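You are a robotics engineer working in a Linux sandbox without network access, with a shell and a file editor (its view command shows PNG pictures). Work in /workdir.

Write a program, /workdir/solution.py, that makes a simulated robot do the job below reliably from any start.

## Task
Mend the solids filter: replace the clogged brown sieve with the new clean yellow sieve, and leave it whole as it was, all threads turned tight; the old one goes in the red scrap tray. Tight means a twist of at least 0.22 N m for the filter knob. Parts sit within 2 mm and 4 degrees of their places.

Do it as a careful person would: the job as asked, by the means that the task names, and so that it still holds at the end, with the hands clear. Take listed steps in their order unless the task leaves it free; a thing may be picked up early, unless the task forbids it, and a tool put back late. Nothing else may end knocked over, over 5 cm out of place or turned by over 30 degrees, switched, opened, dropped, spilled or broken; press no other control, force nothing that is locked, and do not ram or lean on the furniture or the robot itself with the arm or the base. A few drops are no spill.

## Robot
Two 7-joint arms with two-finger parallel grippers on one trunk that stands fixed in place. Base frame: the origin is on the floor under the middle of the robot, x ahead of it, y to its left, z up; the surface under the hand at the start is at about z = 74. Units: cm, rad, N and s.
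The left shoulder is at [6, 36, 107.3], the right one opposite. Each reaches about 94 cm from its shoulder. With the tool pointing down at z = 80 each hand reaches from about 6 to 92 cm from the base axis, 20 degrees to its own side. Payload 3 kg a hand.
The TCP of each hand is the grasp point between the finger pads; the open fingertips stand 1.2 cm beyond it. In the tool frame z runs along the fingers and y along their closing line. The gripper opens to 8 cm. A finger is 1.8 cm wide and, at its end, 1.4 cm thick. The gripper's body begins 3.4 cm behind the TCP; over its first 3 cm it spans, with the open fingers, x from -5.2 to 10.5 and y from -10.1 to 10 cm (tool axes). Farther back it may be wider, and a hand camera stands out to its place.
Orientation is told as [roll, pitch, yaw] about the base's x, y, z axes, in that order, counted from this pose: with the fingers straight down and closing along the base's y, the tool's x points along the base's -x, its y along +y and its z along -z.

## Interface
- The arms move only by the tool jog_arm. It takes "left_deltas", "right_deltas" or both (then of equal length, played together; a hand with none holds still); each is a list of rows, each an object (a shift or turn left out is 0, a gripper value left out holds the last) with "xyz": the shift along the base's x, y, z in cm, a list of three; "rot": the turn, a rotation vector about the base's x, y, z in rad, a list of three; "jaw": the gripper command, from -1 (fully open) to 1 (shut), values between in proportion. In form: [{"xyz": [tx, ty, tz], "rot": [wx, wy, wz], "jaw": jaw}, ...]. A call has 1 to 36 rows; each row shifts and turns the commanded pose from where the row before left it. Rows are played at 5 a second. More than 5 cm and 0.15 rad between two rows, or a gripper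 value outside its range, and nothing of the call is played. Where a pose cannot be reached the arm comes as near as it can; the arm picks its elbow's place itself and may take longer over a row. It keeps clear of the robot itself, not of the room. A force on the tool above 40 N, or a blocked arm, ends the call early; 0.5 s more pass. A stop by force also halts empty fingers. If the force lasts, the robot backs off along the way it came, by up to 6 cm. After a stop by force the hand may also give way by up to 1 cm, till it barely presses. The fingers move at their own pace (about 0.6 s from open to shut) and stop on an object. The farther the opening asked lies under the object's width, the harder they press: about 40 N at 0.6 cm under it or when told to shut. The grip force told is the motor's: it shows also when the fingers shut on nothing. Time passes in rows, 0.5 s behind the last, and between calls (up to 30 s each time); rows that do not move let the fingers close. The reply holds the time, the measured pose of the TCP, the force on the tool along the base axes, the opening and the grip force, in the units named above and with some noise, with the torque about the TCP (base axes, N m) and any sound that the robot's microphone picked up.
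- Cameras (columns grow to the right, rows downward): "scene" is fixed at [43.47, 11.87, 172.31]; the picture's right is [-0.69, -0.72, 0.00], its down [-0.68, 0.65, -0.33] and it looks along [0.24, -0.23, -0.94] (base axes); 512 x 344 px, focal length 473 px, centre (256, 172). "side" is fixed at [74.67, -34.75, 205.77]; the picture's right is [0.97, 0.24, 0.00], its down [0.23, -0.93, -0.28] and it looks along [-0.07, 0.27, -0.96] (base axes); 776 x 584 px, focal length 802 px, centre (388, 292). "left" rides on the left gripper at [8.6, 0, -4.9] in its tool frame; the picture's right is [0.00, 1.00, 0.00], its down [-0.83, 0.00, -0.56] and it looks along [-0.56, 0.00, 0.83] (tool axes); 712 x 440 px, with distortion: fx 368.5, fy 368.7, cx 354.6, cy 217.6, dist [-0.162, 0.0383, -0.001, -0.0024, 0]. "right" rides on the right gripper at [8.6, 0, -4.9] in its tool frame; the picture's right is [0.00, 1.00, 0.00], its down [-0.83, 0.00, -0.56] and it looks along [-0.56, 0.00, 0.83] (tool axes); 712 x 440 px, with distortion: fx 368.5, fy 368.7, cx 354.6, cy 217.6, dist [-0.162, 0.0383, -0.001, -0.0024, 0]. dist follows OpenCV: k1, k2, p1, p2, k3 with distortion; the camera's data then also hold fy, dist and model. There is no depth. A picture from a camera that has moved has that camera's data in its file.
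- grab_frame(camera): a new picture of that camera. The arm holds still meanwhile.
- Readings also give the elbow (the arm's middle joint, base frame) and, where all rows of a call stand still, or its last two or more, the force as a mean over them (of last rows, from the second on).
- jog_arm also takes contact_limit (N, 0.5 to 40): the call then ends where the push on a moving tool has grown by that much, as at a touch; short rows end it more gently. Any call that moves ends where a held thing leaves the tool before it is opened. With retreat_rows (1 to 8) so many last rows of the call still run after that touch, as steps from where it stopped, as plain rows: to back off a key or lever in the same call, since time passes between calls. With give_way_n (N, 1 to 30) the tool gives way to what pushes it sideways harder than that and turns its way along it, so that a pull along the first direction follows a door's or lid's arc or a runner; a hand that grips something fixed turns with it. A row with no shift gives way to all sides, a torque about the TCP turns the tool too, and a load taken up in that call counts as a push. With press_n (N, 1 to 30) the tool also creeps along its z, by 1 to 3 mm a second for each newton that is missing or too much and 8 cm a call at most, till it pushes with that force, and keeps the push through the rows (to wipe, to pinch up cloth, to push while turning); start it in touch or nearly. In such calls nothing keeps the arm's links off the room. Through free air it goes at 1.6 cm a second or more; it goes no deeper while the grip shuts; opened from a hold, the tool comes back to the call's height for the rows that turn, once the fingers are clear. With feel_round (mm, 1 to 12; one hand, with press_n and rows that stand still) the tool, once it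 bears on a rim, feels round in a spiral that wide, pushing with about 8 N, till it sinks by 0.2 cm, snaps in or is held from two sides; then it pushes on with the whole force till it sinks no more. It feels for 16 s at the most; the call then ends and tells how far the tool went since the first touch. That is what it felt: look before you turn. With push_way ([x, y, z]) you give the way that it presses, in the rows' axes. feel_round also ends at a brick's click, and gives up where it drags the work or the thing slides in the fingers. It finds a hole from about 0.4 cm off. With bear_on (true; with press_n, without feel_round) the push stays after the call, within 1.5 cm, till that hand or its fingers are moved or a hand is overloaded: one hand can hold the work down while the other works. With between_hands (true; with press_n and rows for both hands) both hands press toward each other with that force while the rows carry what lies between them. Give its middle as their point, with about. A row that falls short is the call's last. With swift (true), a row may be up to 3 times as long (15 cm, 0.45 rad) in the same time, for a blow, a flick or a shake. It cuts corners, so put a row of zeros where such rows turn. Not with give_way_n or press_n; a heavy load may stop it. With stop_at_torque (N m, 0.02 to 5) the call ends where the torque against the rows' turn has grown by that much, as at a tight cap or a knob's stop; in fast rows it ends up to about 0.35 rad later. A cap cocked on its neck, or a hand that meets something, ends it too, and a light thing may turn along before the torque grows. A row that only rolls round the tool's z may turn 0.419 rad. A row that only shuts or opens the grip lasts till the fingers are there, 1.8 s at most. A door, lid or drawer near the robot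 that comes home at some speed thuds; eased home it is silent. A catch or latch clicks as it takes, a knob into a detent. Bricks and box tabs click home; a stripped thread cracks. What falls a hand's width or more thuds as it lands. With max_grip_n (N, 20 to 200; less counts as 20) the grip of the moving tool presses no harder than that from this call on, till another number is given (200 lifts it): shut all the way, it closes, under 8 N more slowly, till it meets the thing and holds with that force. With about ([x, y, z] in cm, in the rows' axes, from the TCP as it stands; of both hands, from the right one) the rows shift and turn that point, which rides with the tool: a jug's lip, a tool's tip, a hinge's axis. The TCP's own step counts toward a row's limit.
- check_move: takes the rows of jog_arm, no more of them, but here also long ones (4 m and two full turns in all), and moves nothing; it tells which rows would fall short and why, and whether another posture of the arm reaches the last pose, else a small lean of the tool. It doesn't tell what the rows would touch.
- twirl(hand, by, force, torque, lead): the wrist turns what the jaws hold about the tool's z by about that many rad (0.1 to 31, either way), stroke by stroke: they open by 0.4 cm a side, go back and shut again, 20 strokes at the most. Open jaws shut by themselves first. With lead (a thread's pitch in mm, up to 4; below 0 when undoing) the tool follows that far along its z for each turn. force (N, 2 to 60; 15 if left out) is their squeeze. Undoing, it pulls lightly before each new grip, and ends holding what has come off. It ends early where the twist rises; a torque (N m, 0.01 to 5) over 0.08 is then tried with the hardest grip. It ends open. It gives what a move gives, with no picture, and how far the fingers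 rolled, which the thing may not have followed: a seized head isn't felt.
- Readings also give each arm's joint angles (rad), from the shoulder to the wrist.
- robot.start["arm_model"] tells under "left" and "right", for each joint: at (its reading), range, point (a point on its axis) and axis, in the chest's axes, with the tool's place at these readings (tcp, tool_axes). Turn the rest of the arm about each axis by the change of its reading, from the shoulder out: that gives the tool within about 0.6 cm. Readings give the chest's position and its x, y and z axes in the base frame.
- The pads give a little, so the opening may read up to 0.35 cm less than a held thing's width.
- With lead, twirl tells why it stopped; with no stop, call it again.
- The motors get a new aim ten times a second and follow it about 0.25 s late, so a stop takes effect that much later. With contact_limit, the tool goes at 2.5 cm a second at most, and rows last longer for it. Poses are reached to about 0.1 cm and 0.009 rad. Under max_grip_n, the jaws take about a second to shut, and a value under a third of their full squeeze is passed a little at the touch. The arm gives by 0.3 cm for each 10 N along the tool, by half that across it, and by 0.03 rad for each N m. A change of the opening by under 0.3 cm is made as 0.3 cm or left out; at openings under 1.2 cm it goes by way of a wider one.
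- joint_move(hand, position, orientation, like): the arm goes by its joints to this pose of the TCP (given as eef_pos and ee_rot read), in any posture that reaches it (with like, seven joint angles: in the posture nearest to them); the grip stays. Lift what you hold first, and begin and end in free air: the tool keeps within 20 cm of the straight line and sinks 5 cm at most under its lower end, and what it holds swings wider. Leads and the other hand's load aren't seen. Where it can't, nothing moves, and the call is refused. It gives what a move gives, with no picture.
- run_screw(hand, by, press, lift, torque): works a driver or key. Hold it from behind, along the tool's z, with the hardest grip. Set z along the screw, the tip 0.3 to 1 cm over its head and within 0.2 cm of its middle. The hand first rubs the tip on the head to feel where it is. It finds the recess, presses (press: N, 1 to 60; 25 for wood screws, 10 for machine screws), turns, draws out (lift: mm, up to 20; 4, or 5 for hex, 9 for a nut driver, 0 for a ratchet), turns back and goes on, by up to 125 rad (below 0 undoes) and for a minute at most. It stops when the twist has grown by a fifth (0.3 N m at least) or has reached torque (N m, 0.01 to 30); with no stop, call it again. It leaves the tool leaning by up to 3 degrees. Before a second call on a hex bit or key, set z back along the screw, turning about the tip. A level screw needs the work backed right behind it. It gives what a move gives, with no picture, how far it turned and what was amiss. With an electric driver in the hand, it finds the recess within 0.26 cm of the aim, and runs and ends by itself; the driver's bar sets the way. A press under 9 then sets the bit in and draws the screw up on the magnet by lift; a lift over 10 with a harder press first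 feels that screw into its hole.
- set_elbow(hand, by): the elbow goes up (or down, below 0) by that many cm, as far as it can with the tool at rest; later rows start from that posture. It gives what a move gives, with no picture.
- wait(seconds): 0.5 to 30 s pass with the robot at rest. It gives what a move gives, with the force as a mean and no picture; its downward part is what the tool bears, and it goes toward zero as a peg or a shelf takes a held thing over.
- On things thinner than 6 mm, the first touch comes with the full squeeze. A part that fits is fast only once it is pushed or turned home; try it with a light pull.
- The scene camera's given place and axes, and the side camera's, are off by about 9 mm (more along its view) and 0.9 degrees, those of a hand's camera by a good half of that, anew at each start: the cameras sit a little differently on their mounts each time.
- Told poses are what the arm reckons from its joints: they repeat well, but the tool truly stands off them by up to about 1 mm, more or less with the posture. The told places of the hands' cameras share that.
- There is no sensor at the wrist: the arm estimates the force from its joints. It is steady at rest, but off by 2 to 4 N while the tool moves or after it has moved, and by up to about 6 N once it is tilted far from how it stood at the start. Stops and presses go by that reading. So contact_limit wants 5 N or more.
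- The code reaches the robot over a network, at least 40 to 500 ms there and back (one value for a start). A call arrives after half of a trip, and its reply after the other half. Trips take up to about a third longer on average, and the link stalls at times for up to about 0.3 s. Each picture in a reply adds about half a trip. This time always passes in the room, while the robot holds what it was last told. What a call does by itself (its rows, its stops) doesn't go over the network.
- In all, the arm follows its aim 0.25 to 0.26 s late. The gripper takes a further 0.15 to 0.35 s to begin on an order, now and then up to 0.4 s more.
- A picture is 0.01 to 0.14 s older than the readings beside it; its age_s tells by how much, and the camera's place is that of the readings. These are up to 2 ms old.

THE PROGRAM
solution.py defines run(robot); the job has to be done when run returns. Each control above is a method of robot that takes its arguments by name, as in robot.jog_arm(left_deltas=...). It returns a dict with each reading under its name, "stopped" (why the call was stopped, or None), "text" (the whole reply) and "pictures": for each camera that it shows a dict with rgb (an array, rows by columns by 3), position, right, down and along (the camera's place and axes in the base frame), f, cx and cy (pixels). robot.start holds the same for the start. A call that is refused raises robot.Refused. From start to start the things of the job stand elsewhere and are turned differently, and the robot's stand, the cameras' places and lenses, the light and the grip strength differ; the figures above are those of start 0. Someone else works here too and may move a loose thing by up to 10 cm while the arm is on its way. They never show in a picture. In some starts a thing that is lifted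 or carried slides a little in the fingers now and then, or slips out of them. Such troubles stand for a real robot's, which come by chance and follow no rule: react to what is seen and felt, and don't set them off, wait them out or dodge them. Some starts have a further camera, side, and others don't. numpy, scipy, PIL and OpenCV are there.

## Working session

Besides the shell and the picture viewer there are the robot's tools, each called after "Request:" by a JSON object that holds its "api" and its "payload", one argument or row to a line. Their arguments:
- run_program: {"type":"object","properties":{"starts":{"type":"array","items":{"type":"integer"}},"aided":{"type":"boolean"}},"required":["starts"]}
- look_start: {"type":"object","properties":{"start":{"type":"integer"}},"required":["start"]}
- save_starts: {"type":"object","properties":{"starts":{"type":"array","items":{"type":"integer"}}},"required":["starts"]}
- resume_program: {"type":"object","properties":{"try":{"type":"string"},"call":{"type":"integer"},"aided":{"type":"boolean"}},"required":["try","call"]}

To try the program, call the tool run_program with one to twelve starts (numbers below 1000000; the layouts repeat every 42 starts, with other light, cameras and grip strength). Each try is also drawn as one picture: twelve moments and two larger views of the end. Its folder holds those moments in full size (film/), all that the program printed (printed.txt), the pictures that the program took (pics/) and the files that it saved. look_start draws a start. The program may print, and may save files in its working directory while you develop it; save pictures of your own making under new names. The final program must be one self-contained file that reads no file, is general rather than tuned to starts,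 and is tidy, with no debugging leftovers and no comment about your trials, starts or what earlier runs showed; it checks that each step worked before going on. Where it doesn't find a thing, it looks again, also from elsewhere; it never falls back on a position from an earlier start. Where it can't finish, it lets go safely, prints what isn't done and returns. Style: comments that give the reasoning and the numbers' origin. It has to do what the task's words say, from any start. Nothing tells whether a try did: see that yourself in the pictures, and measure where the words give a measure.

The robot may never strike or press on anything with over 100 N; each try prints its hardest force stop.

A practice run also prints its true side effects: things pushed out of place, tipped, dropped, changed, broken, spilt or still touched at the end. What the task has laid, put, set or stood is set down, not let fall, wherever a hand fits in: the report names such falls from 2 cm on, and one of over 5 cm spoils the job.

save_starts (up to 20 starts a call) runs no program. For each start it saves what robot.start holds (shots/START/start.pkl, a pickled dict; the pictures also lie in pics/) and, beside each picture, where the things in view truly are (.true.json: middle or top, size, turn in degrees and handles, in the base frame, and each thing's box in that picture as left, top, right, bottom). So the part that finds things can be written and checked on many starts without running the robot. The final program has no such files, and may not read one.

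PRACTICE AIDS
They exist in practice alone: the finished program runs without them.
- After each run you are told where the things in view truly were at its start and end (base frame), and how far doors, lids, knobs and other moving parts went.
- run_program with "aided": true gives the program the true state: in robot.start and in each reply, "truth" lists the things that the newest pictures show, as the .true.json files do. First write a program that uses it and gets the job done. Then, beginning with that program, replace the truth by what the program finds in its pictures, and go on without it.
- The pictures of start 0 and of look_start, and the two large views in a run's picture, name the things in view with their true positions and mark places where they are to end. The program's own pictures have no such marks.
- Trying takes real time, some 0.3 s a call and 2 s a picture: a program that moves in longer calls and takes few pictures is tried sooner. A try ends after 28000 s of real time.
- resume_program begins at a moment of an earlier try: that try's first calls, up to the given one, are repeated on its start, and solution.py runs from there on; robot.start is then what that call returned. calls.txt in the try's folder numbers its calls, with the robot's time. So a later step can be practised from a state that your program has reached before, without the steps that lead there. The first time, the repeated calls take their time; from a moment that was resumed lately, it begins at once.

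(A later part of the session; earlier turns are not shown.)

View /workdir/runs/038_start1025/film.png

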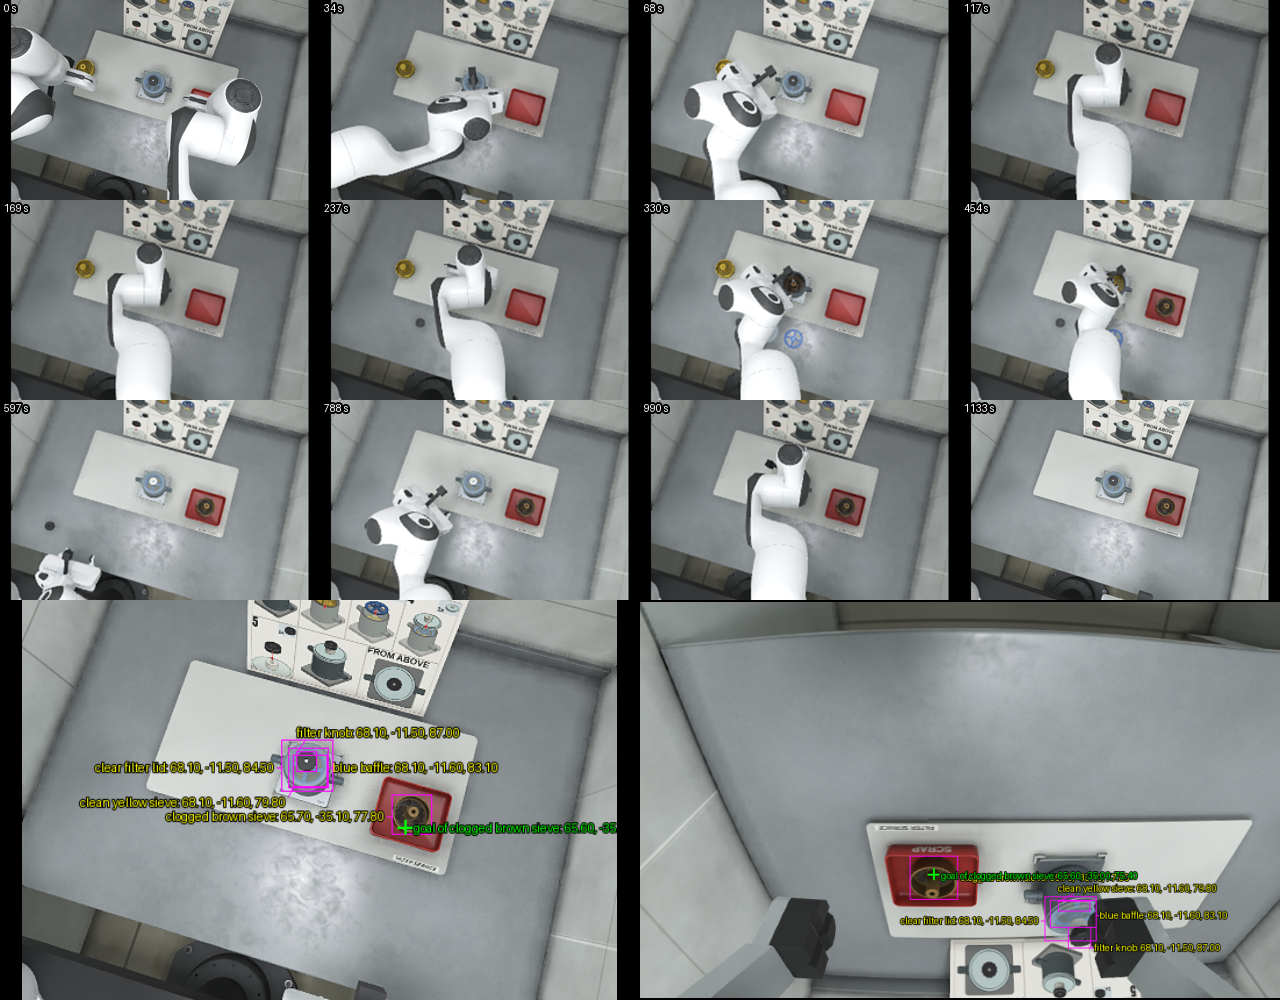

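Request:
{"api": "run_program", "payload": {
  "starts": [1036,1037,1038,1039,1040,1041,1042,1043,1044,1045,1046,1047]
}}

```text
start 1036: the program ran to its end; ended at 868 s after 465 calls; force stops 0; side effects: none; picture: runs/039_start1036/film.png
truly, at the start (base frame, cm): clean yellow sieve middle [78.8, 22.5, 77.4], turned 29.0 degrees; blue baffle middle [78.1, -1.5, 83.1], turned -90.0 degrees; clear filter lid middle [78.1, -1.5, 84.5], turned -90.0 degrees; filter knob middle [78.1, -1.5, 87.0], turned -90.0 degrees; clogged brown sieve middle [78.1, -1.5, 79.8], turned -90.0 degrees; filter scrap top [75.6, -25.0, 75.4], turned -90.0 degrees
truly, at the end (base frame, cm): clean yellow sieve middle [78.1, -1.5, 79.8], turned 10.0 degrees; blue baffle middle [78.1, -1.5, 83.1], turned -91.0 degrees; clear filter lid middle [78.1, -1.5, 84.5], turned -92.0 degrees; filter knob middle [78.1, -1.5, 87.0], turned 118.0 degrees; clogged brown sieve middle [75.5, -25.0, 77.8], turned -111.0 degrees; filter scrap top [75.6, -25.0, 75.4], turned -90.0 degrees
Setback: the knob has slipped out of the fingers.
The filter is mended.

start 1037: the program ran to its end; ended at 880 s after 454 calls; force stops 0; side effects: none; picture: runs/039_start1037/film.png
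truly, at the start (base frame, cm): clean yellow sieve middle [63.1, 11.5, 77.4], turned 81.0 degrees; blue baffle middle [73.1, -6.5, 83.1], turned -90.0 degrees; clear filter lid middle [73.1, -6.5, 84.5], turned -90.0 degrees; filter knob middle [73.1, -6.5, 87.0], turned -90.0 degrees; clogged brown sieve middle [73.1, -6.5, 79.8], turned -90.0 degrees; filter scrap top [70.6, -30.0, 75.4], turned -90.0 degrees; red scrap tray middle [70.6, -30.0, 76.5], turned -90.0 degrees; solids filter bowl middle [73.1, -6.5, 81.2], turned -90.0 degrees
truly, at the end (base frame, cm): clean yellow sieve middle [73.1, -6.5, 79.8], turned 76.0 degrees; blue baffle middle [73.1, -6.5, 83.1], turned -91.0 degrees; clear filter lid middle [73.1, -6.5, 84.5], turned -90.0 degrees; filter knob middle [73.1, -6.5, 87.0], turned 3.0 degrees; clogged brown sieve middle [70.6, -30.0, 77.8], turned -108.0 degrees; filter scrap top [70.6, -30.0, 75.4], turned -90.0 degrees
Setback: the yellow sieve has slipped out of the fingers.
The filter is mended.

start 1038: the program ran to its end; ended at 781 s after 464 calls; force stops 0; side effects: none; picture: runs/039_start1038/film.png
truly, at the start (base frame, cm): clean yellow sieve middle [63.3, 21.3, 77.4], turned -14.0 degrees; blue baffle middle [68.1, 3.5, 83.1], turned -90.0 degrees; clear filter lid middle [68.1, 3.5, 84.5], turned -90.0 degrees; filter knob middle [68.1, 3.5, 87.0], turned -90.0 degrees; clogged brown sieve middle [68.1, 3.5, 79.8], turned -90.0 degrees; filter scrap top [65.6, -20.0, 75.4], turned -90.0 degrees; red scrap tray middle [65.6, -20.0, 76.5], turned -90.0 degrees; solids filter bowl middle [68.1, 3.5, 81.2], turned -90.0 degrees; work board middle [71.1, 3.5, 74.8], turned -90.0 degrees
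truly, at the end (base frame, cm): clean yellow sieve middle [68.1, 3.5, 79.8], turned -58.0 degrees; blue baffle middle [68.1, 3.4, 83.1], turned -91.0 degrees; clear filter lid middle [68.1, 3.5, 84.5], turned -91.0 degrees; filter knob middle [68.1, 3.5, 87.0], turned 136.0 degrees; clogged brown sieve middle [65.7, -20.1, 77.8], turned -113.0 degrees; filter scrap top [65.6, -20.0, 75.4], turned -90.0 degrees
Setback: the brown sieve has slipped out of the fingers.
The filter is mended.

start 1039: the program ran to its end; ended at 706 s after 414 calls; force stops 0; side effects: none; picture: runs/039_start1039/film.png
truly, at the start (base frame, cm): clean yellow sieve middle [76.8, 15.5, 77.4], turned 69.0 degrees; blue baffle middle [73.1, -6.5, 83.1], turned -90.0 degrees; clear filter lid middle [73.1, -6.5, 84.5], turned -90.0 degrees; filter knob middle [73.1, -6.5, 87.0], turned -90.0 degrees; clogged brown sieve middle [73.1, -6.5, 79.8], turned -90.0 degrees; filter scrap top [70.6, -30.0, 75.4], turned -90.0 degrees; red scrap tray middle [70.6, -30.0, 76.5], turned -90.0 degrees; solids filter bowl middle [73.1, -6.5, 81.2], turned -90.0 degrees
truly, at the end (base frame, cm): clean yellow sieve middle [73.1, -6.5, 79.8], turned 49.0 degrees; blue baffle middle [73.1, -6.5, 83.1], turned -91.0 degrees; clear filter lid middle [73.1, -6.5, 84.5], turned -92.0 degrees; filter knob middle [73.1, -6.5, 87.0], turned -115.0 degrees; clogged brown sieve middle [70.7, -30.0, 77.8], turned -108.0 degrees; filter scrap top [70.6, -30.0, 75.4], turned -90.0 degrees
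The filter is mended.

start 1040: the program ran to its end; ended at 879 s after 427 calls; force stops 0; side effects: none; picture: runs/039_start1040/film.png
truly, at the start (base frame, cm): clean yellow sieve middle [69.6, 31.2, 77.4], turned 0.0 degrees; blue baffle middle [68.1, 3.5, 83.1], turned -90.0 degrees; clear filter lid middle [68.1, 3.5, 84.5], turned -90.0 degrees; filter knob middle [68.1, 3.5, 87.0], turned -90.0 degrees; clogged brown sieve middle [68.1, 3.5, 79.8], turned -90.0 degrees; filter scrap top [65.6, -20.0, 75.4], turned -90.0 degrees; red scrap tray middle [65.6, -20.0, 76.5], turned -90.0 degrees; solids filter bowl middle [68.1, 3.5, 81.2], turned -90.0 degrees
truly, at the end (base frame, cm): clean yellow sieve middle [68.1, 3.5, 79.8], turned -26.0 degrees; blue baffle middle [68.1, 3.5, 83.1], turned -84.0 degrees; clear filter lid middle [68.1, 3.6, 84.5], turned -91.0 degrees; filter knob middle [68.1, 3.5, 87.0], turned 46.0 degrees; clogged brown sieve middle [65.7, -20.0, 77.8], turned -111.0 degrees; filter scrap top [65.6, -20.0, 75.4], turned -90.0 degrees
The filter is mended.

start 1041: the program ran to its end; ended at 729 s after 413 calls; force stops 0; side effects: none; picture: runs/039_start1041/film.png
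truly, at the start (base frame, cm): clean yellow sieve middle [51.3, 18.9, 77.4], turned -102.0 degrees; blue baffle middle [63.1, -1.5, 83.1], turned -90.0 degrees; clear filter lid middle [63.1, -1.5, 84.5], turned -90.0 degrees; filter knob middle [63.1, -1.5, 87.0], turned -90.0 degrees; clogged brown sieve middle [63.1, -1.5, 79.8], turned -90.0 degrees; filter scrap top [60.6, -25.0, 75.4], turned -90.0 degrees; red scrap tray middle [60.6, -25.0, 76.5], turned -90.0 degrees; solids filter bowl middle [63.1, -1.5, 81.2], turned -90.0 degrees; work board middle [66.1, -1.5, 74.8], turned -90.0 degrees
truly, at the end (base frame, cm): clean yellow sieve middle [63.1, -1.5, 79.8], turned -130.0 degrees; blue baffle middle [63.1, -1.6, 83.1], turned -91.0 degrees; clear filter lid middle [63.1, -1.5, 84.5], turned -91.0 degrees; filter knob middle [63.1, -1.5, 87.0], turned -3.0 degrees; clogged brown sieve middle [60.7, -25.0, 77.8], turned -125.0 degrees; filter scrap top [60.6, -25.0, 75.4], turned -90.0 degrees
The filter is mended.

start 1042: the program ran to its end; ended at 705 s after 419 calls; force stops 0; side effects: none; picture: runs/039_start1042/film.png
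truly, at the start (base frame, cm): clean yellow sieve middle [79.7, 23.9, 77.4], turned -175.0 degrees; blue baffle middle [78.1, -6.5, 83.1], turned -90.0 degrees; clear filter lid middle [78.1, -6.5, 84.5], turned -90.0 degrees; filter knob middle [78.1, -6.5, 87.0], turned -90.0 degrees; clogged brown sieve middle [78.1, -6.5, 79.8], turned -90.0 degrees; filter scrap top [75.6, -30.0, 75.4], turned -90.0 degrees; red scrap tray middle [75.6, -30.0, 76.5], turned -90.0 degrees
truly, at the end (base frame, cm): clean yellow sieve middle [78.1, -6.5, 79.8], turned 148.0 degrees; blue baffle middle [78.1, -6.5, 83.1], turned -91.0 degrees; clear filter lid middle [78.1, -6.5, 84.5], turned -91.0 degrees; filter knob middle [78.1, -6.5, 87.0], turned 1.0 degrees; clogged brown sieve middle [75.6, -30.0, 77.8], turned -107.0 degrees; filter scrap top [75.6, -30.0, 75.4], turned -90.0 degrees
The filter is mended.

start 1043: the program ran to its end; ended at 899 s after 518 calls; force stops 0; side effects: none; picture: runs/039_start1043/film.png
truly, at the start (base frame, cm): clean yellow sieve middle [64.8, 32.8, 77.4], turned 104.0 degrees; blue baffle middle [68.1, 3.5, 83.1], turned -90.0 degrees; clear filter lid middle [68.1, 3.5, 84.5], turned -90.0 degrees; filter knob middle [68.1, 3.5, 87.0], turned -90.0 degrees; clogged brown sieve middle [68.1, 3.5, 79.8], turned -90.0 degrees; filter scrap top [65.6, -20.0, 75.4], turned -90.0 degrees; red scrap tray middle [65.6, -20.0, 76.5], turned -90.0 degrees; solids filter bowl middle [68.1, 3.5, 81.2], turned -90.0 degrees; work board middle [71.1, 3.5, 74.8], turned -90.0 degrees
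truly, at the end (base frame, cm): clean yellow sieve middle [68.1, 3.4, 79.8], turned 45.0 degrees; blue baffle middle [68.0, 3.4, 83.1], turned -91.0 degrees; clear filter lid middle [68.1, 3.5, 84.5], turned -88.0 degrees; filter knob middle [68.1, 3.5, 87.0], turned 17.0 degrees; clogged brown sieve middle [65.6, -20.0, 77.8], turned -111.0 degrees; filter scrap top [65.6, -20.0, 75.4], turned -90.0 degrees
Setback: the yellow sieve has slipped out of the fingers.
Setback: the knob has slipped out of the fingers.
The filter is mended.

start 1044: the program ran to its end; ended at 836 s after 457 calls; force stops 0; side effects: none; picture: runs/039_start1044/film.png
truly, at the start (base frame, cm): clean yellow sieve middle [66.0, 21.8, 77.4], turned 104.0 degrees; blue baffle middle [68.1, -6.5, 83.1], turned -90.0 degrees; clear filter lid middle [68.1, -6.5, 84.5], turned -90.0 degrees; filter knob middle [68.1, -6.5, 87.0], turned -90.0 degrees; clogged brown sieve middle [68.1, -6.5, 79.8], turned -90.0 degrees; filter scrap top [65.6, -30.0, 75.4], turned -90.0 degrees; red scrap tray middle [65.6, -30.0, 76.5], turned -90.0 degrees; solids filter bowl middle [68.1, -6.5, 81.2], turned -90.0 degrees
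truly, at the end (base frame, cm): clean yellow sieve middle [68.0, -6.5, 79.8], turned 91.0 degrees; blue baffle middle [68.1, -6.6, 83.1], turned -90.0 degrees; clear filter lid middle [68.1, -6.5, 84.5], turned -90.0 degrees; filter knob middle [68.1, -6.5, 87.0], turned -134.0 degrees; clogged brown sieve middle [65.7, -30.0, 77.8], turned -124.0 degrees; filter scrap top [65.6, -30.0, 75.4], turned -90.0 degrees
Setback: the lid has slipped out of the fingers.
The filter is mended.

start 1045: the program ran to its end; ended at 715 s after 401 calls; force stops 0; side effects: none; picture: runs/039_start1045/film.png
truly, at the start (base frame, cm): clean yellow sieve middle [80.1, 19.2, 77.4], turned -21.0 degrees; blue baffle middle [78.1, -6.5, 83.1], turned -90.0 degrees; clear filter lid middle [78.1, -6.5, 84.5], turned -90.0 degrees; filter knob middle [78.1, -6.5, 87.0], turned -90.0 degrees; clogged brown sieve middle [78.1, -6.5, 79.8], turned -90.0 degrees; filter scrap top [75.6, -30.0, 75.4], turned -90.0 degrees; red scrap tray middle [75.6, -30.0, 76.5], turned -90.0 degrees; solids filter bowl middle [78.1, -6.5, 81.2], turned -90.0 degrees
truly, at the end (base frame, cm): clean yellow sieve middle [78.1, -6.5, 79.8], turned -55.0 degrees; blue baffle middle [78.1, -6.6, 83.1], turned -91.0 degrees; clear filter lid middle [78.2, -6.5, 84.5], turned -91.0 degrees; filter knob middle [78.1, -6.5, 87.0], turned -14.0 degrees; clogged brown sieve middle [75.7, -30.0, 77.8], turned -108.0 degrees; filter scrap top [75.6, -30.0, 75.4], turned -90.0 degrees
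The filter is mended.

start 1046: the program ran to its end; ended at 795 s after 420 calls; force stops 0; side effects: none; picture: runs/039_start1046/film.png
truly, at the start (base frame, cm): clean yellow sieve middle [61.9, 20.2, 77.4], turned 64.0 degrees; blue baffle middle [73.1, 3.5, 83.1], turned -90.0 degrees; clear filter lid middle [73.1, 3.5, 84.5], turned -90.0 degrees; filter knob middle [73.1, 3.5, 87.0], turned -90.0 degrees; clogged brown sieve middle [73.1, 3.5, 79.8], turned -90.0 degrees; filter scrap top [70.6, -20.0, 75.4], turned -90.0 degrees; red scrap tray middle [70.6, -20.0, 76.5], turned -90.0 degrees; solids filter bowl middle [73.1, 3.5, 81.2], turned -90.0 degrees; work board middle [76.1, 3.5, 74.8], turned -90.0 degrees
truly, at the end (base frame, cm): clean yellow sieve middle [73.1, 3.5, 79.8], turned 39.0 degrees; blue baffle middle [73.1, 3.5, 83.1], turned -91.0 degrees; clear filter lid middle [73.0, 3.5, 84.5], turned -93.0 degrees; filter knob middle [73.1, 3.5, 87.0], turned 107.0 degrees; clogged brown sieve middle [70.6, -20.1, 77.8], turned -112.0 degrees; filter scrap top [70.6, -20.0, 75.4], turned -90.0 degrees
The filter is mended.

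start 1047: the program ran to its end; ended at 837 s after 406 calls; force stops 0; side effects: none; picture: runs/039_start1047/film.png
truly, at the start (base frame, cm): clean yellow sieve middle [65.3, 14.9, 77.4], turned 161.0 degrees; blue baffle middle [73.1, -6.5, 83.1], turned -90.0 degrees; clear filter lid middle [73.1, -6.5, 84.5], turned -90.0 degrees; filter knob middle [73.1, -6.5, 87.0], turned -90.0 degrees; clogged brown sieve middle [73.1, -6.5, 79.8], turned -90.0 degrees; filter scrap top [70.6, -30.0, 75.4], turned -90.0 degrees; red scrap tray middle [70.6, -30.0, 76.5], turned -90.0 degrees; solids filter bowl middle [73.1, -6.5, 81.2], turned -90.0 degrees
truly, at the end (base frame, cm): clean yellow sieve middle [73.0, -6.6, 79.8], turned 144.0 degrees; blue baffle middle [73.1, -6.5, 83.1], turned -91.0 degrees; clear filter lid middle [73.1, -6.5, 84.5], turned -90.0 degrees; filter knob middle [73.1, -6.5, 87.0], turned -44.0 degrees; clogged brown sieve middle [70.6, -30.0, 77.8], turned -108.0 degrees; filter scrap top [70.6, -30.0, 75.4], turned -90.0 degrees
The filter is mended.
```

```bash
cd /workdir && md5sum solution.py solution_v7.py && wc -l solution.py && python3 -m py_compile solution.py && echo compiled && grep -nE "open\(|truth|pickle|imwrite|\.save\(|np\.load|start [0-9]+|trial|TODO|DEBUG" solution.py | head -20; ls -d */ | head -60
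```

```text
42a7a4eb445f0d9ebb5e323dd616f8fe  solution.py
42a7a4eb445f0d9ebb5e323dd616f8fe  solution_v7.py
1682 solution.py
compiled
671:            self.open(self.load.width + 0.75)  # or they would go on shutting, and grip the rod
777:    def open(self, opening):
1345:            empty.open(empty.opening + 1.4)
1379:        hand.open(hand.opening + 0.9)
1414:        hand.open(part.width + 1.5)
1513:        hand.open(part.width + (0.75 if part.lean else 1.5))
1553:            hand.open(KNOB.width + 1.4)
1618:                hand.open(max(hand.opening, self.part.width) + 0.75)
__pycache__/
pics/
runs/
shots/
src/
src_v1/
src_v2/
src_v3/
src_v4/
src_v5/
src_v6/
src_v7/
start0/
v/
```

Request:
{"api": "run_program", "payload": {
  "starts": [1048,1049,1050,1051,1052,1053,1054,1055,1056,1057,1058,1059]
}}

```text
start 1048: the program ran to its end; ended at 884 s after 416 calls; force stops 0; side effects: none; picture: runs/040_start1048/film.png
truly, at the start (base frame, cm): clean yellow sieve middle [62.7, 21.5, 77.4], turned 106.0 degrees; blue baffle middle [73.1, -6.5, 83.1], turned -90.0 degrees; clear filter lid middle [73.1, -6.5, 84.5], turned -90.0 degrees; filter knob middle [73.1, -6.5, 87.0], turned -90.0 degrees; clogged brown sieve middle [73.1, -6.5, 79.8], turned -90.0 degrees; filter scrap top [70.6, -30.0, 75.4], turned -90.0 degrees; red scrap tray middle [70.6, -30.0, 76.5], turned -90.0 degrees; solids filter bowl middle [73.1, -6.5, 81.2], turned -90.0 degrees; work board middle [76.1, -6.5, 74.8], turned -90.0 degrees
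truly, at the end (base frame, cm): clean yellow sieve middle [73.2, -6.5, 79.8], turned 72.0 degrees; blue baffle middle [73.1, -6.6, 83.1], turned -91.0 degrees; clear filter lid middle [73.1, -6.4, 84.5], turned -95.0 degrees; filter knob middle [73.1, -6.5, 87.0], turned -63.0 degrees; clogged brown sieve middle [70.7, -30.0, 77.8], turned -108.0 degrees; filter scrap top [70.6, -30.0, 75.4], turned -90.0 degrees
The filter is mended.

start 1049: the program ran to its end; ended at 796 s after 408 calls; force stops 0; side effects: none; picture: runs/040_start1049/film.png
truly, at the start (base frame, cm): clean yellow sieve middle [79.2, 27.6, 77.4], turned 28.0 degrees; blue baffle middle [78.1, 3.5, 83.1], turned -90.0 degrees; clear filter lid middle [78.1, 3.5, 84.5], turned -90.0 degrees; filter knob middle [78.1, 3.5, 87.0], turned -90.0 degrees; clogged brown sieve middle [78.1, 3.5, 79.8], turned -90.0 degrees; filter scrap top [75.6, -20.0, 75.4], turned -90.0 degrees; red scrap tray middle [75.6, -20.0, 76.5], turned -90.0 degrees; solids filter bowl middle [78.1, 3.5, 81.2], turned -90.0 degrees; work board middle [81.1, 3.5, 74.8], turned -90.0 degrees
truly, at the end (base frame, cm): clean yellow sieve middle [78.1, 3.5, 79.8], turned 10.0 degrees; blue baffle middle [78.1, 3.5, 83.1], turned -91.0 degrees; clear filter lid middle [78.1, 3.5, 84.5], turned -94.0 degrees; filter knob middle [78.1, 3.5, 87.0], turned -134.0 degrees; clogged brown sieve middle [75.7, -20.0, 77.8], turned -119.0 degrees; filter scrap top [75.6, -20.0, 75.4], turned -90.0 degrees
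The filter is mended.

start 1050: the program ran to its end; ended at 1185 s after 536 calls; force stops 0; side effects: none; picture: runs/040_start1050/film.png
truly, at the start (base frame, cm): clean yellow sieve middle [58.2, 18.1, 77.4], turned -152.0 degrees; blue baffle middle [68.1, -1.5, 83.1], turned -90.0 degrees; clear filter lid middle [68.1, -1.5, 84.5], turned -90.0 degrees; filter knob middle [68.1, -1.5, 87.0], turned -90.0 degrees; clogged brown sieve middle [68.1, -1.5, 79.8], turned -90.0 degrees; filter scrap top [65.6, -25.0, 75.4], turned -90.0 degrees; red scrap tray middle [65.6, -25.0, 76.5], turned -90.0 degrees; solids filter bowl middle [68.1, -1.5, 81.2], turned -90.0 degrees; work board middle [71.1, -1.5, 74.8], turned -90.0 degrees
truly, at the end (base frame, cm): clean yellow sieve middle [58.2, 18.1, 77.4], turned -152.0 degrees; blue baffle middle [68.2, -1.6, 83.1], turned -90.0 degrees; clear filter lid middle [68.1, -1.5, 84.5], turned -90.0 degrees; filter knob middle [60.5, 5.0, 76.4], turned 135.0 degrees; clogged brown sieve middle [68.2, -1.6, 79.8], turned -90.0 degrees; filter scrap top [65.6, -25.0, 75.4], turned -90.0 degrees
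Setback: the knob has slipped out of the fingers.
Setback: no hand gets at the knob at [88.2 -3.7 78.2].
Setback: no hand gets at the knob at [88.3 -9.3 78.2].
Not done: the brown sieve is not in the tray; the yellow sieve is not fitted; the baffle is not fitted; the lid is not fitted; the knob is not fitted; the knob is not tight.

start 1051: the program ran to its end; ended at 798 s after 429 calls; force stops 0; side effects: none; picture: runs/040_start1051/film.png
truly, at the start (base frame, cm): clean yellow sieve middle [52.9, 14.7, 77.4], turned 58.0 degrees; blue baffle middle [63.1, -1.5, 83.1], turned -90.0 degrees; clear filter lid middle [63.1, -1.5, 84.5], turned -90.0 degrees; filter knob middle [63.1, -1.5, 87.0], turned -90.0 degrees; clogged brown sieve middle [63.1, -1.5, 79.8], turned -90.0 degrees; filter scrap top [60.6, -25.0, 75.4], turned -90.0 degrees; red scrap tray middle [60.6, -25.0, 76.5], turned -90.0 degrees; solids filter bowl middle [63.1, -1.5, 81.2], turned -90.0 degrees; work board middle [66.1, -1.5, 74.8], turned -90.0 degrees; leaflet middle [93.1, -1.5, 87.3], turned -90.0 degrees
truly, at the end (base frame, cm): clean yellow sieve middle [63.1, -1.5, 79.8], turned 34.0 degrees; blue baffle middle [63.1, -1.5, 83.1], turned -90.0 degrees; clear filter lid middle [63.0, -1.5, 84.5], turned -91.0 degrees; filter knob middle [63.1, -1.5, 87.0], turned 2.0 degrees; clogged brown sieve middle [60.6, -25.1, 77.8], turned -124.0 degrees; filter scrap top [60.6, -25.0, 75.4], turned -90.0 degrees
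The filter is mended.

start 1052: the program ran to its end; ended at 838 s after 400 calls; force stops 0; side effects: none; picture: runs/040_start1052/film.png
truly, at the start (base frame, cm): clean yellow sieve middle [75.7, 30.2, 77.4], turned -90.0 degrees; blue baffle middle [78.1, -1.5, 83.1], turned -90.0 degrees; clear filter lid middle [78.1, -1.5, 84.5], turned -90.0 degrees; filter knob middle [78.1, -1.5, 87.0], turned -90.0 degrees; clogged brown sieve middle [78.1, -1.5, 79.8], turned -90.0 degrees; filter scrap top [75.6, -25.0, 75.4], turned -90.0 degrees; red scrap tray middle [75.6, -25.0, 76.5], turned -90.0 degrees; solids filter bowl middle [78.1, -1.5, 81.2], turned -90.0 degrees
truly, at the end (base frame, cm): clean yellow sieve middle [78.1, -1.5, 79.8], turned -106.0 degrees; blue baffle middle [78.1, -1.5, 83.1], turned -91.0 degrees; clear filter lid middle [78.1, -1.5, 84.5], turned -94.0 degrees; filter knob middle [78.1, -1.5, 87.0], turned -176.0 degrees; clogged brown sieve middle [75.7, -25.0, 77.8], turned -107.0 degrees; filter scrap top [75.6, -25.0, 75.4], turned -90.0 degrees
The filter is mended.

start 1053: the program ran to its end; ended at 746 s after 412 calls; force stops 0; side effects: none; picture: runs/040_start1053/film.png
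truly, at the start (base frame, cm): clean yellow sieve middle [74.3, 4.9, 77.4], turned -147.0 degrees; blue baffle middle [78.1, -11.5, 83.1], turned -90.0 degrees; clear filter lid middle [78.1, -11.5, 84.5], turned -90.0 degrees; filter knob middle [78.1, -11.5, 87.0], turned -90.0 degrees; clogged brown sieve middle [78.1, -11.5, 79.8], turned -90.0 degrees; filter scrap top [75.6, -35.0, 75.4], turned -90.0 degrees; solids filter bowl middle [78.1, -11.5, 81.2], turned -90.0 degrees; work board middle [81.1, -11.5, 74.8], turned -90.0 degrees; red scrap tray middle [75.6, -35.0, 76.5], turned -90.0 degrees
truly, at the end (base frame, cm): clean yellow sieve middle [78.1, -11.5, 79.8], turned -159.0 degrees; blue baffle middle [78.1, -11.5, 83.1], turned -91.0 degrees; clear filter lid middle [78.1, -11.5, 84.5], turned -92.0 degrees; filter knob middle [78.1, -11.5, 87.0], turned -9.0 degrees; clogged brown sieve middle [75.7, -35.0, 77.8], turned -108.0 degrees; filter scrap top [75.6, -35.0, 75.4], turned -90.0 degrees; waiting room door middle [-0.1, 58.2, 104.2], turned to 0.0 degrees (shut 0.0, open 100.0)
truly, parts that move: waiting room door turns from 0 (shut) to 100 (open) degrees: 0 at the start, 0 to 0 on the way, 0 at the end
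The filter is mended.

start 1054: the program ran to its end; ended at 709 s after 401 calls; force stops 0; side effects: none; picture: runs/040_start1054/film.png
truly, at the start (base frame, cm): clean yellow sieve middle [85.0, 27.1, 77.4], turned -125.0 degrees; blue baffle middle [78.1, 3.5, 83.1], turned -90.0 degrees; clear filter lid middle [78.1, 3.5, 84.5], turned -90.0 degrees; filter knob middle [78.1, 3.5, 87.0], turned -90.0 degrees; clogged brown sieve middle [78.1, 3.5, 79.8], turned -90.0 degrees; filter scrap top [75.6, -20.0, 75.4], turned -90.0 degrees; red scrap tray middle [75.6, -20.0, 76.5], turned -90.0 degrees; solids filter bowl middle [78.1, 3.5, 81.2], turned -90.0 degrees; work board middle [81.1, 3.5, 74.8], turned -90.0 degrees
truly, at the end (base frame, cm): clean yellow sieve middle [78.1, 3.5, 79.8], turned -144.0 degrees; blue baffle middle [78.1, 3.4, 83.1], turned -91.0 degrees; clear filter lid middle [78.1, 3.4, 84.5], turned -90.0 degrees; filter knob middle [78.1, 3.5, 87.0], turned -133.0 degrees; clogged brown sieve middle [75.5, -20.0, 77.8], turned -120.0 degrees; filter scrap top [75.6, -20.0, 75.4], turned -90.0 degrees
The filter is mended.

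start 1055: the program ran to its end; ended at 845 s after 417 calls; force stops 0; side effects: none; picture: runs/040_start1055/film.png
truly, at the start (base frame, cm): clean yellow sieve middle [70.0, 23.2, 77.4], turned 69.0 degrees; blue baffle middle [73.1, 3.5, 83.1], turned -90.0 degrees; clear filter lid middle [73.1, 3.5, 84.5], turned -90.0 degrees; filter knob middle [73.1, 3.5, 87.0], turned -90.0 degrees; clogged brown sieve middle [73.1, 3.5, 79.8], turned -90.0 degrees; filter scrap top [70.6, -20.0, 75.4], turned -90.0 degrees; red scrap tray middle [70.6, -20.0, 76.5], turned -90.0 degrees; solids filter bowl middle [73.1, 3.5, 81.2], turned -90.0 degrees; work board middle [76.1, 3.5, 74.8], turned -90.0 degrees
truly, at the end (base frame, cm): clean yellow sieve middle [73.1, 3.4, 79.8], turned 39.0 degrees; blue baffle middle [73.1, 3.5, 83.1], turned -91.0 degrees; clear filter lid middle [73.1, 3.5, 84.5], turned -91.0 degrees; filter knob middle [73.1, 3.5, 87.0], turned -178.0 degrees; clogged brown sieve middle [70.6, -20.2, 77.8], turned -108.0 degrees; filter scrap top [70.6, -20.0, 75.4], turned -90.0 degrees
The filter is mended.

start 1056: the program ran to its end; ended at 739 s after 435 calls; force stops 0; side effects: none; picture: runs/040_start1056/film.png
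truly, at the start (base frame, cm): clean yellow sieve middle [52.8, 19.6, 77.4], turned 125.0 degrees; blue baffle middle [63.1, 3.5, 83.1], turned -90.0 degrees; clear filter lid middle [63.1, 3.5, 84.5], turned -90.0 degrees; filter knob middle [63.1, 3.5, 87.0], turned -90.0 degrees; clogged brown sieve middle [63.1, 3.5, 79.8], turned -90.0 degrees; filter scrap top [60.6, -20.0, 75.4], turned -90.0 degrees; red scrap tray middle [60.6, -20.0, 76.5], turned -90.0 degrees; solids filter bowl middle [63.1, 3.5, 81.2], turned -90.0 degrees
truly, at the end (base frame, cm): clean yellow sieve middle [63.1, 3.5, 79.8], turned 98.0 degrees; blue baffle middle [63.1, 3.5, 83.1], turned -90.0 degrees; clear filter lid middle [63.1, 3.4, 84.5], turned -89.0 degrees; filter knob middle [63.1, 3.5, 87.0], turned 78.0 degrees; clogged brown sieve middle [60.6, -20.0, 77.8], turned -123.0 degrees; filter scrap top [60.6, -20.0, 75.4], turned -90.0 degrees
The filter is mended.

start 1057: the program ran to its end; ended at 724 s after 396 calls; force stops 1, the hardest at 40 N; side effects: none; picture: runs/040_start1057/film.png
truly, at the start (base frame, cm): clean yellow sieve middle [66.8, 15.9, 77.4], turned 82.0 degrees; blue baffle middle [78.1, -6.5, 83.1], turned -90.0 degrees; clear filter lid middle [78.1, -6.5, 84.5], turned -90.0 degrees; filter knob middle [78.1, -6.5, 87.0], turned -90.0 degrees; clogged brown sieve middle [78.1, -6.5, 79.8], turned -90.0 degrees; filter scrap top [75.6, -30.0, 75.4], turned -90.0 degrees; red scrap tray middle [75.6, -30.0, 76.5], turned -90.0 degrees; solids filter bowl middle [78.1, -6.5, 81.2], turned -90.0 degrees
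truly, at the end (base frame, cm): clean yellow sieve middle [78.1, -6.5, 79.8], turned 63.0 degrees; blue baffle middle [78.1, -6.5, 83.1], turned -91.0 degrees; clear filter lid middle [78.1, -6.5, 84.5], turned -86.0 degrees; filter knob middle [78.1, -6.5, 87.0], turned 80.0 degrees; clogged brown sieve middle [75.7, -30.0, 77.8], turned -107.0 degrees; filter scrap top [75.6, -30.0, 75.4], turned -90.0 degrees
The filter is mended.

start 1058: the program ran to its end; ended at 827 s after 401 calls; force stops 0; side effects: none; picture: runs/040_start1058/film.png
truly, at the start (base frame, cm): clean yellow sieve middle [83.3, 27.5, 77.4], turned -71.0 degrees; blue baffle middle [78.1, 3.5, 83.1], turned -90.0 degrees; clear filter lid middle [78.1, 3.5, 84.5], turned -90.0 degrees; filter knob middle [78.1, 3.5, 87.0], turned -90.0 degrees; clogged brown sieve middle [78.1, 3.5, 79.8], turned -90.0 degrees; filter scrap top [75.6, -20.0, 75.4], turned -90.0 degrees; red scrap tray middle [75.6, -20.0, 76.5], turned -90.0 degrees
truly, at the end (base frame, cm): clean yellow sieve middle [78.1, 3.4, 79.8], turned -93.0 degrees; blue baffle middle [78.1, 3.5, 83.1], turned -85.0 degrees; clear filter lid middle [78.1, 3.5, 84.5], turned -91.0 degrees; filter knob middle [78.1, 3.5, 87.0], turned 168.0 degrees; clogged brown sieve middle [75.6, -20.0, 77.8], turned -116.0 degrees; filter scrap top [75.6, -20.0, 75.4], turned -90.0 degrees
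The filter is mended.

start 1059: the program ran to its end; ended at 702 s after 416 calls; force stops 0; side effects: none; picture: runs/040_start1059/film.png
truly, at the start (base frame, cm): clean yellow sieve middle [57.8, 18.9, 77.4], turned 155.0 degrees; blue baffle middle [68.1, 3.5, 83.1], turned -90.0 degrees; clear filter lid middle [68.1, 3.5, 84.5], turned -90.0 degrees; filter knob middle [68.1, 3.5, 87.0], turned -90.0 degrees; clogged brown sieve middle [68.1, 3.5, 79.8], turned -90.0 degrees; filter scrap top [65.6, -20.0, 75.4], turned -90.0 degrees; red scrap tray middle [65.6, -20.0, 76.5], turned -90.0 degrees; solids filter bowl middle [68.1, 3.5, 81.2], turned -90.0 degrees; work board middle [71.1, 3.5, 74.8], turned -90.0 degrees
truly, at the end (base frame, cm): clean yellow sieve middle [68.1, 3.5, 79.8], turned 131.0 degrees; blue baffle middle [68.1, 3.5, 83.1], turned -91.0 degrees; clear filter lid middle [68.1, 3.5, 84.5], turned -91.0 degrees; filter knob middle [68.1, 3.5, 87.0], turned 122.0 degrees; clogged brown sieve middle [65.7, -20.1, 77.8], turned -112.0 degrees; filter scrap top [65.6, -20.0, 75.4], turned -90.0 degrees
The filter is mended.
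```

```bash
cd /workdir && ls runs/040_start1050 && cat runs/040_start1050/printed.txt && ls runs/040_start1050/pics | wc -l && ls runs/040_start1050/pics | grep png | tr '\n' ' ' && echo && head -c 1500 runs/040_start1050/calls.txt
```

```text
calls.txt
film
film.png
pics
printed.txt
solution.py
Setback: the knob has slipped out of the fingers.
Setback: no hand gets at the knob at [88.2 -3.7 78.2].
Setback: no hand gets at the knob at [88.3 -9.3 78.2].
Not done: the brown sieve is not in the tray; the yellow sieve is not fitted; the baffle is not fitted; the lid is not fitted; the knob is not fitted; the knob is not tight.
170
000_left.png 000_right.png 000_scene.png 000_side.png 009_left.png 015_left.png 021_left.png 027_left.png 033_left.png 039_left.png 049_right.png 055_right.png 061_right.png 067_right.png 073_right.png 079_right.png 086_right.png 163_right.png 172_right.png 177_right.png 183_right.png 190_right.png 197_right.png 203_right.png 209_right.png 216_right.png 223_right.png 229_right.png 236_right.png 245_left.png 251_left.png 257_left.png 263_left.png 270_left.png 276_left.png 282_left.png 291_right.png 296_right.png 302_right.png 308_right.png 315_right.png 320_right.png 325_right.png 331_right.png 337_right.png 343_right.png 352_left.png 357_left.png 364_left.png 370_left.png 377_left.png 383_left.png 389_left.png 396_left.png 401_left.png 407_left.png 413_left.png 420_left.png 426_left.png 432_left.png 441_right.png 446_right.png 452_right.png 458_right.png 465_right.png 471_right.png 477_right.png 485_left.png 491_left.png 497_left.png 503_left.png 510_left.png 516_left.png 522_left.png 530_right.png 536_right.png 542_right.png 548_right.png 553_right.png 558_right.png 564_right.png 570_right.png 576_right.png 582_right.png 588_right.png 
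1 6.2 s joint_move
2 7.2 s jog_arm
3 7.6 s check_move
4 10.4 s joint_move
5 12.1 s jog_arm
6 13.4 s wait
7 13.6 s grab_frame
8 14.0 s check_move
9 17.1 s joint_move
10 18.1 s jog_arm
11 19.4 s wait
12 19.6 s grab_frame
13 20.0 s check_move
14 23.3 s joint_move
15 24.3 s jog_arm
16 25.5 s wait
17 25.8 s grab_frame
18 26.2 s check_move
19 29.5 s joint_move
20 30.5 s jog_arm
21 31.7 s wait
22 32.0 s grab_frame
23 32.4 s check_move
24 34.0 s joint_move
25 34.9 s jog_arm
26 36.2 s wait
27 36.4 s grab_frame
28 36.8 s check_move
29 38.0 s joint_move
30 39.0 s jog_arm
31 40.2 s wait
32 40.5 s grab_frame
33 42.0 s jog_arm
34 45.5 s joint_move
35 46.5 s jog_arm
36 46.8 s check_move
37 50.4 s joint_move
38 51.4 s jog_arm
39 52.6 s wait
40 52.9 s grab_frame
41 53.3 s check_move
42 56.4 s joint_move
43 57.3 s jog_arm
44 58.6 s wait
45 58.8 s grab_frame
46 59.2 s check_move
47 62.5 s joint_move
48 63.5 s jog_arm
49 64.7 s wait
50 65.0 s grab_frame
51 65.4 s check_move
52 68.5 s joint_move
53 69.5 s jog_arm
54 70.9 s wait
55 71.1 s grab_frame
56 71.5 s check_move
57 73.0 s joint_move
58 74.0 s jog_arm
59 75.3 s wait
60 75.5 s grab_frame
61 75.9 s check_move
62 77.1 s joint_move
63 78.1 s jog_arm
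64 79.3 s wait
65 79.6 s grab_frame
66 82.7 s check_move
67 83.6 s jog_arm
68 87.1 s joint_move
69 88.1 s jog_arm
70 89.3 s wait
71 89.6 s grab_frame
72 91.6 s jog_arm
73 92.5 s jog_arm
74 94.3 s jog_arm
75 95.8 s jog_arm
76 96.8 s jog_arm
77 97.9 s jog_arm
78 99.5 s jog_arm
79 102.8 s jog_arm
80 10
```

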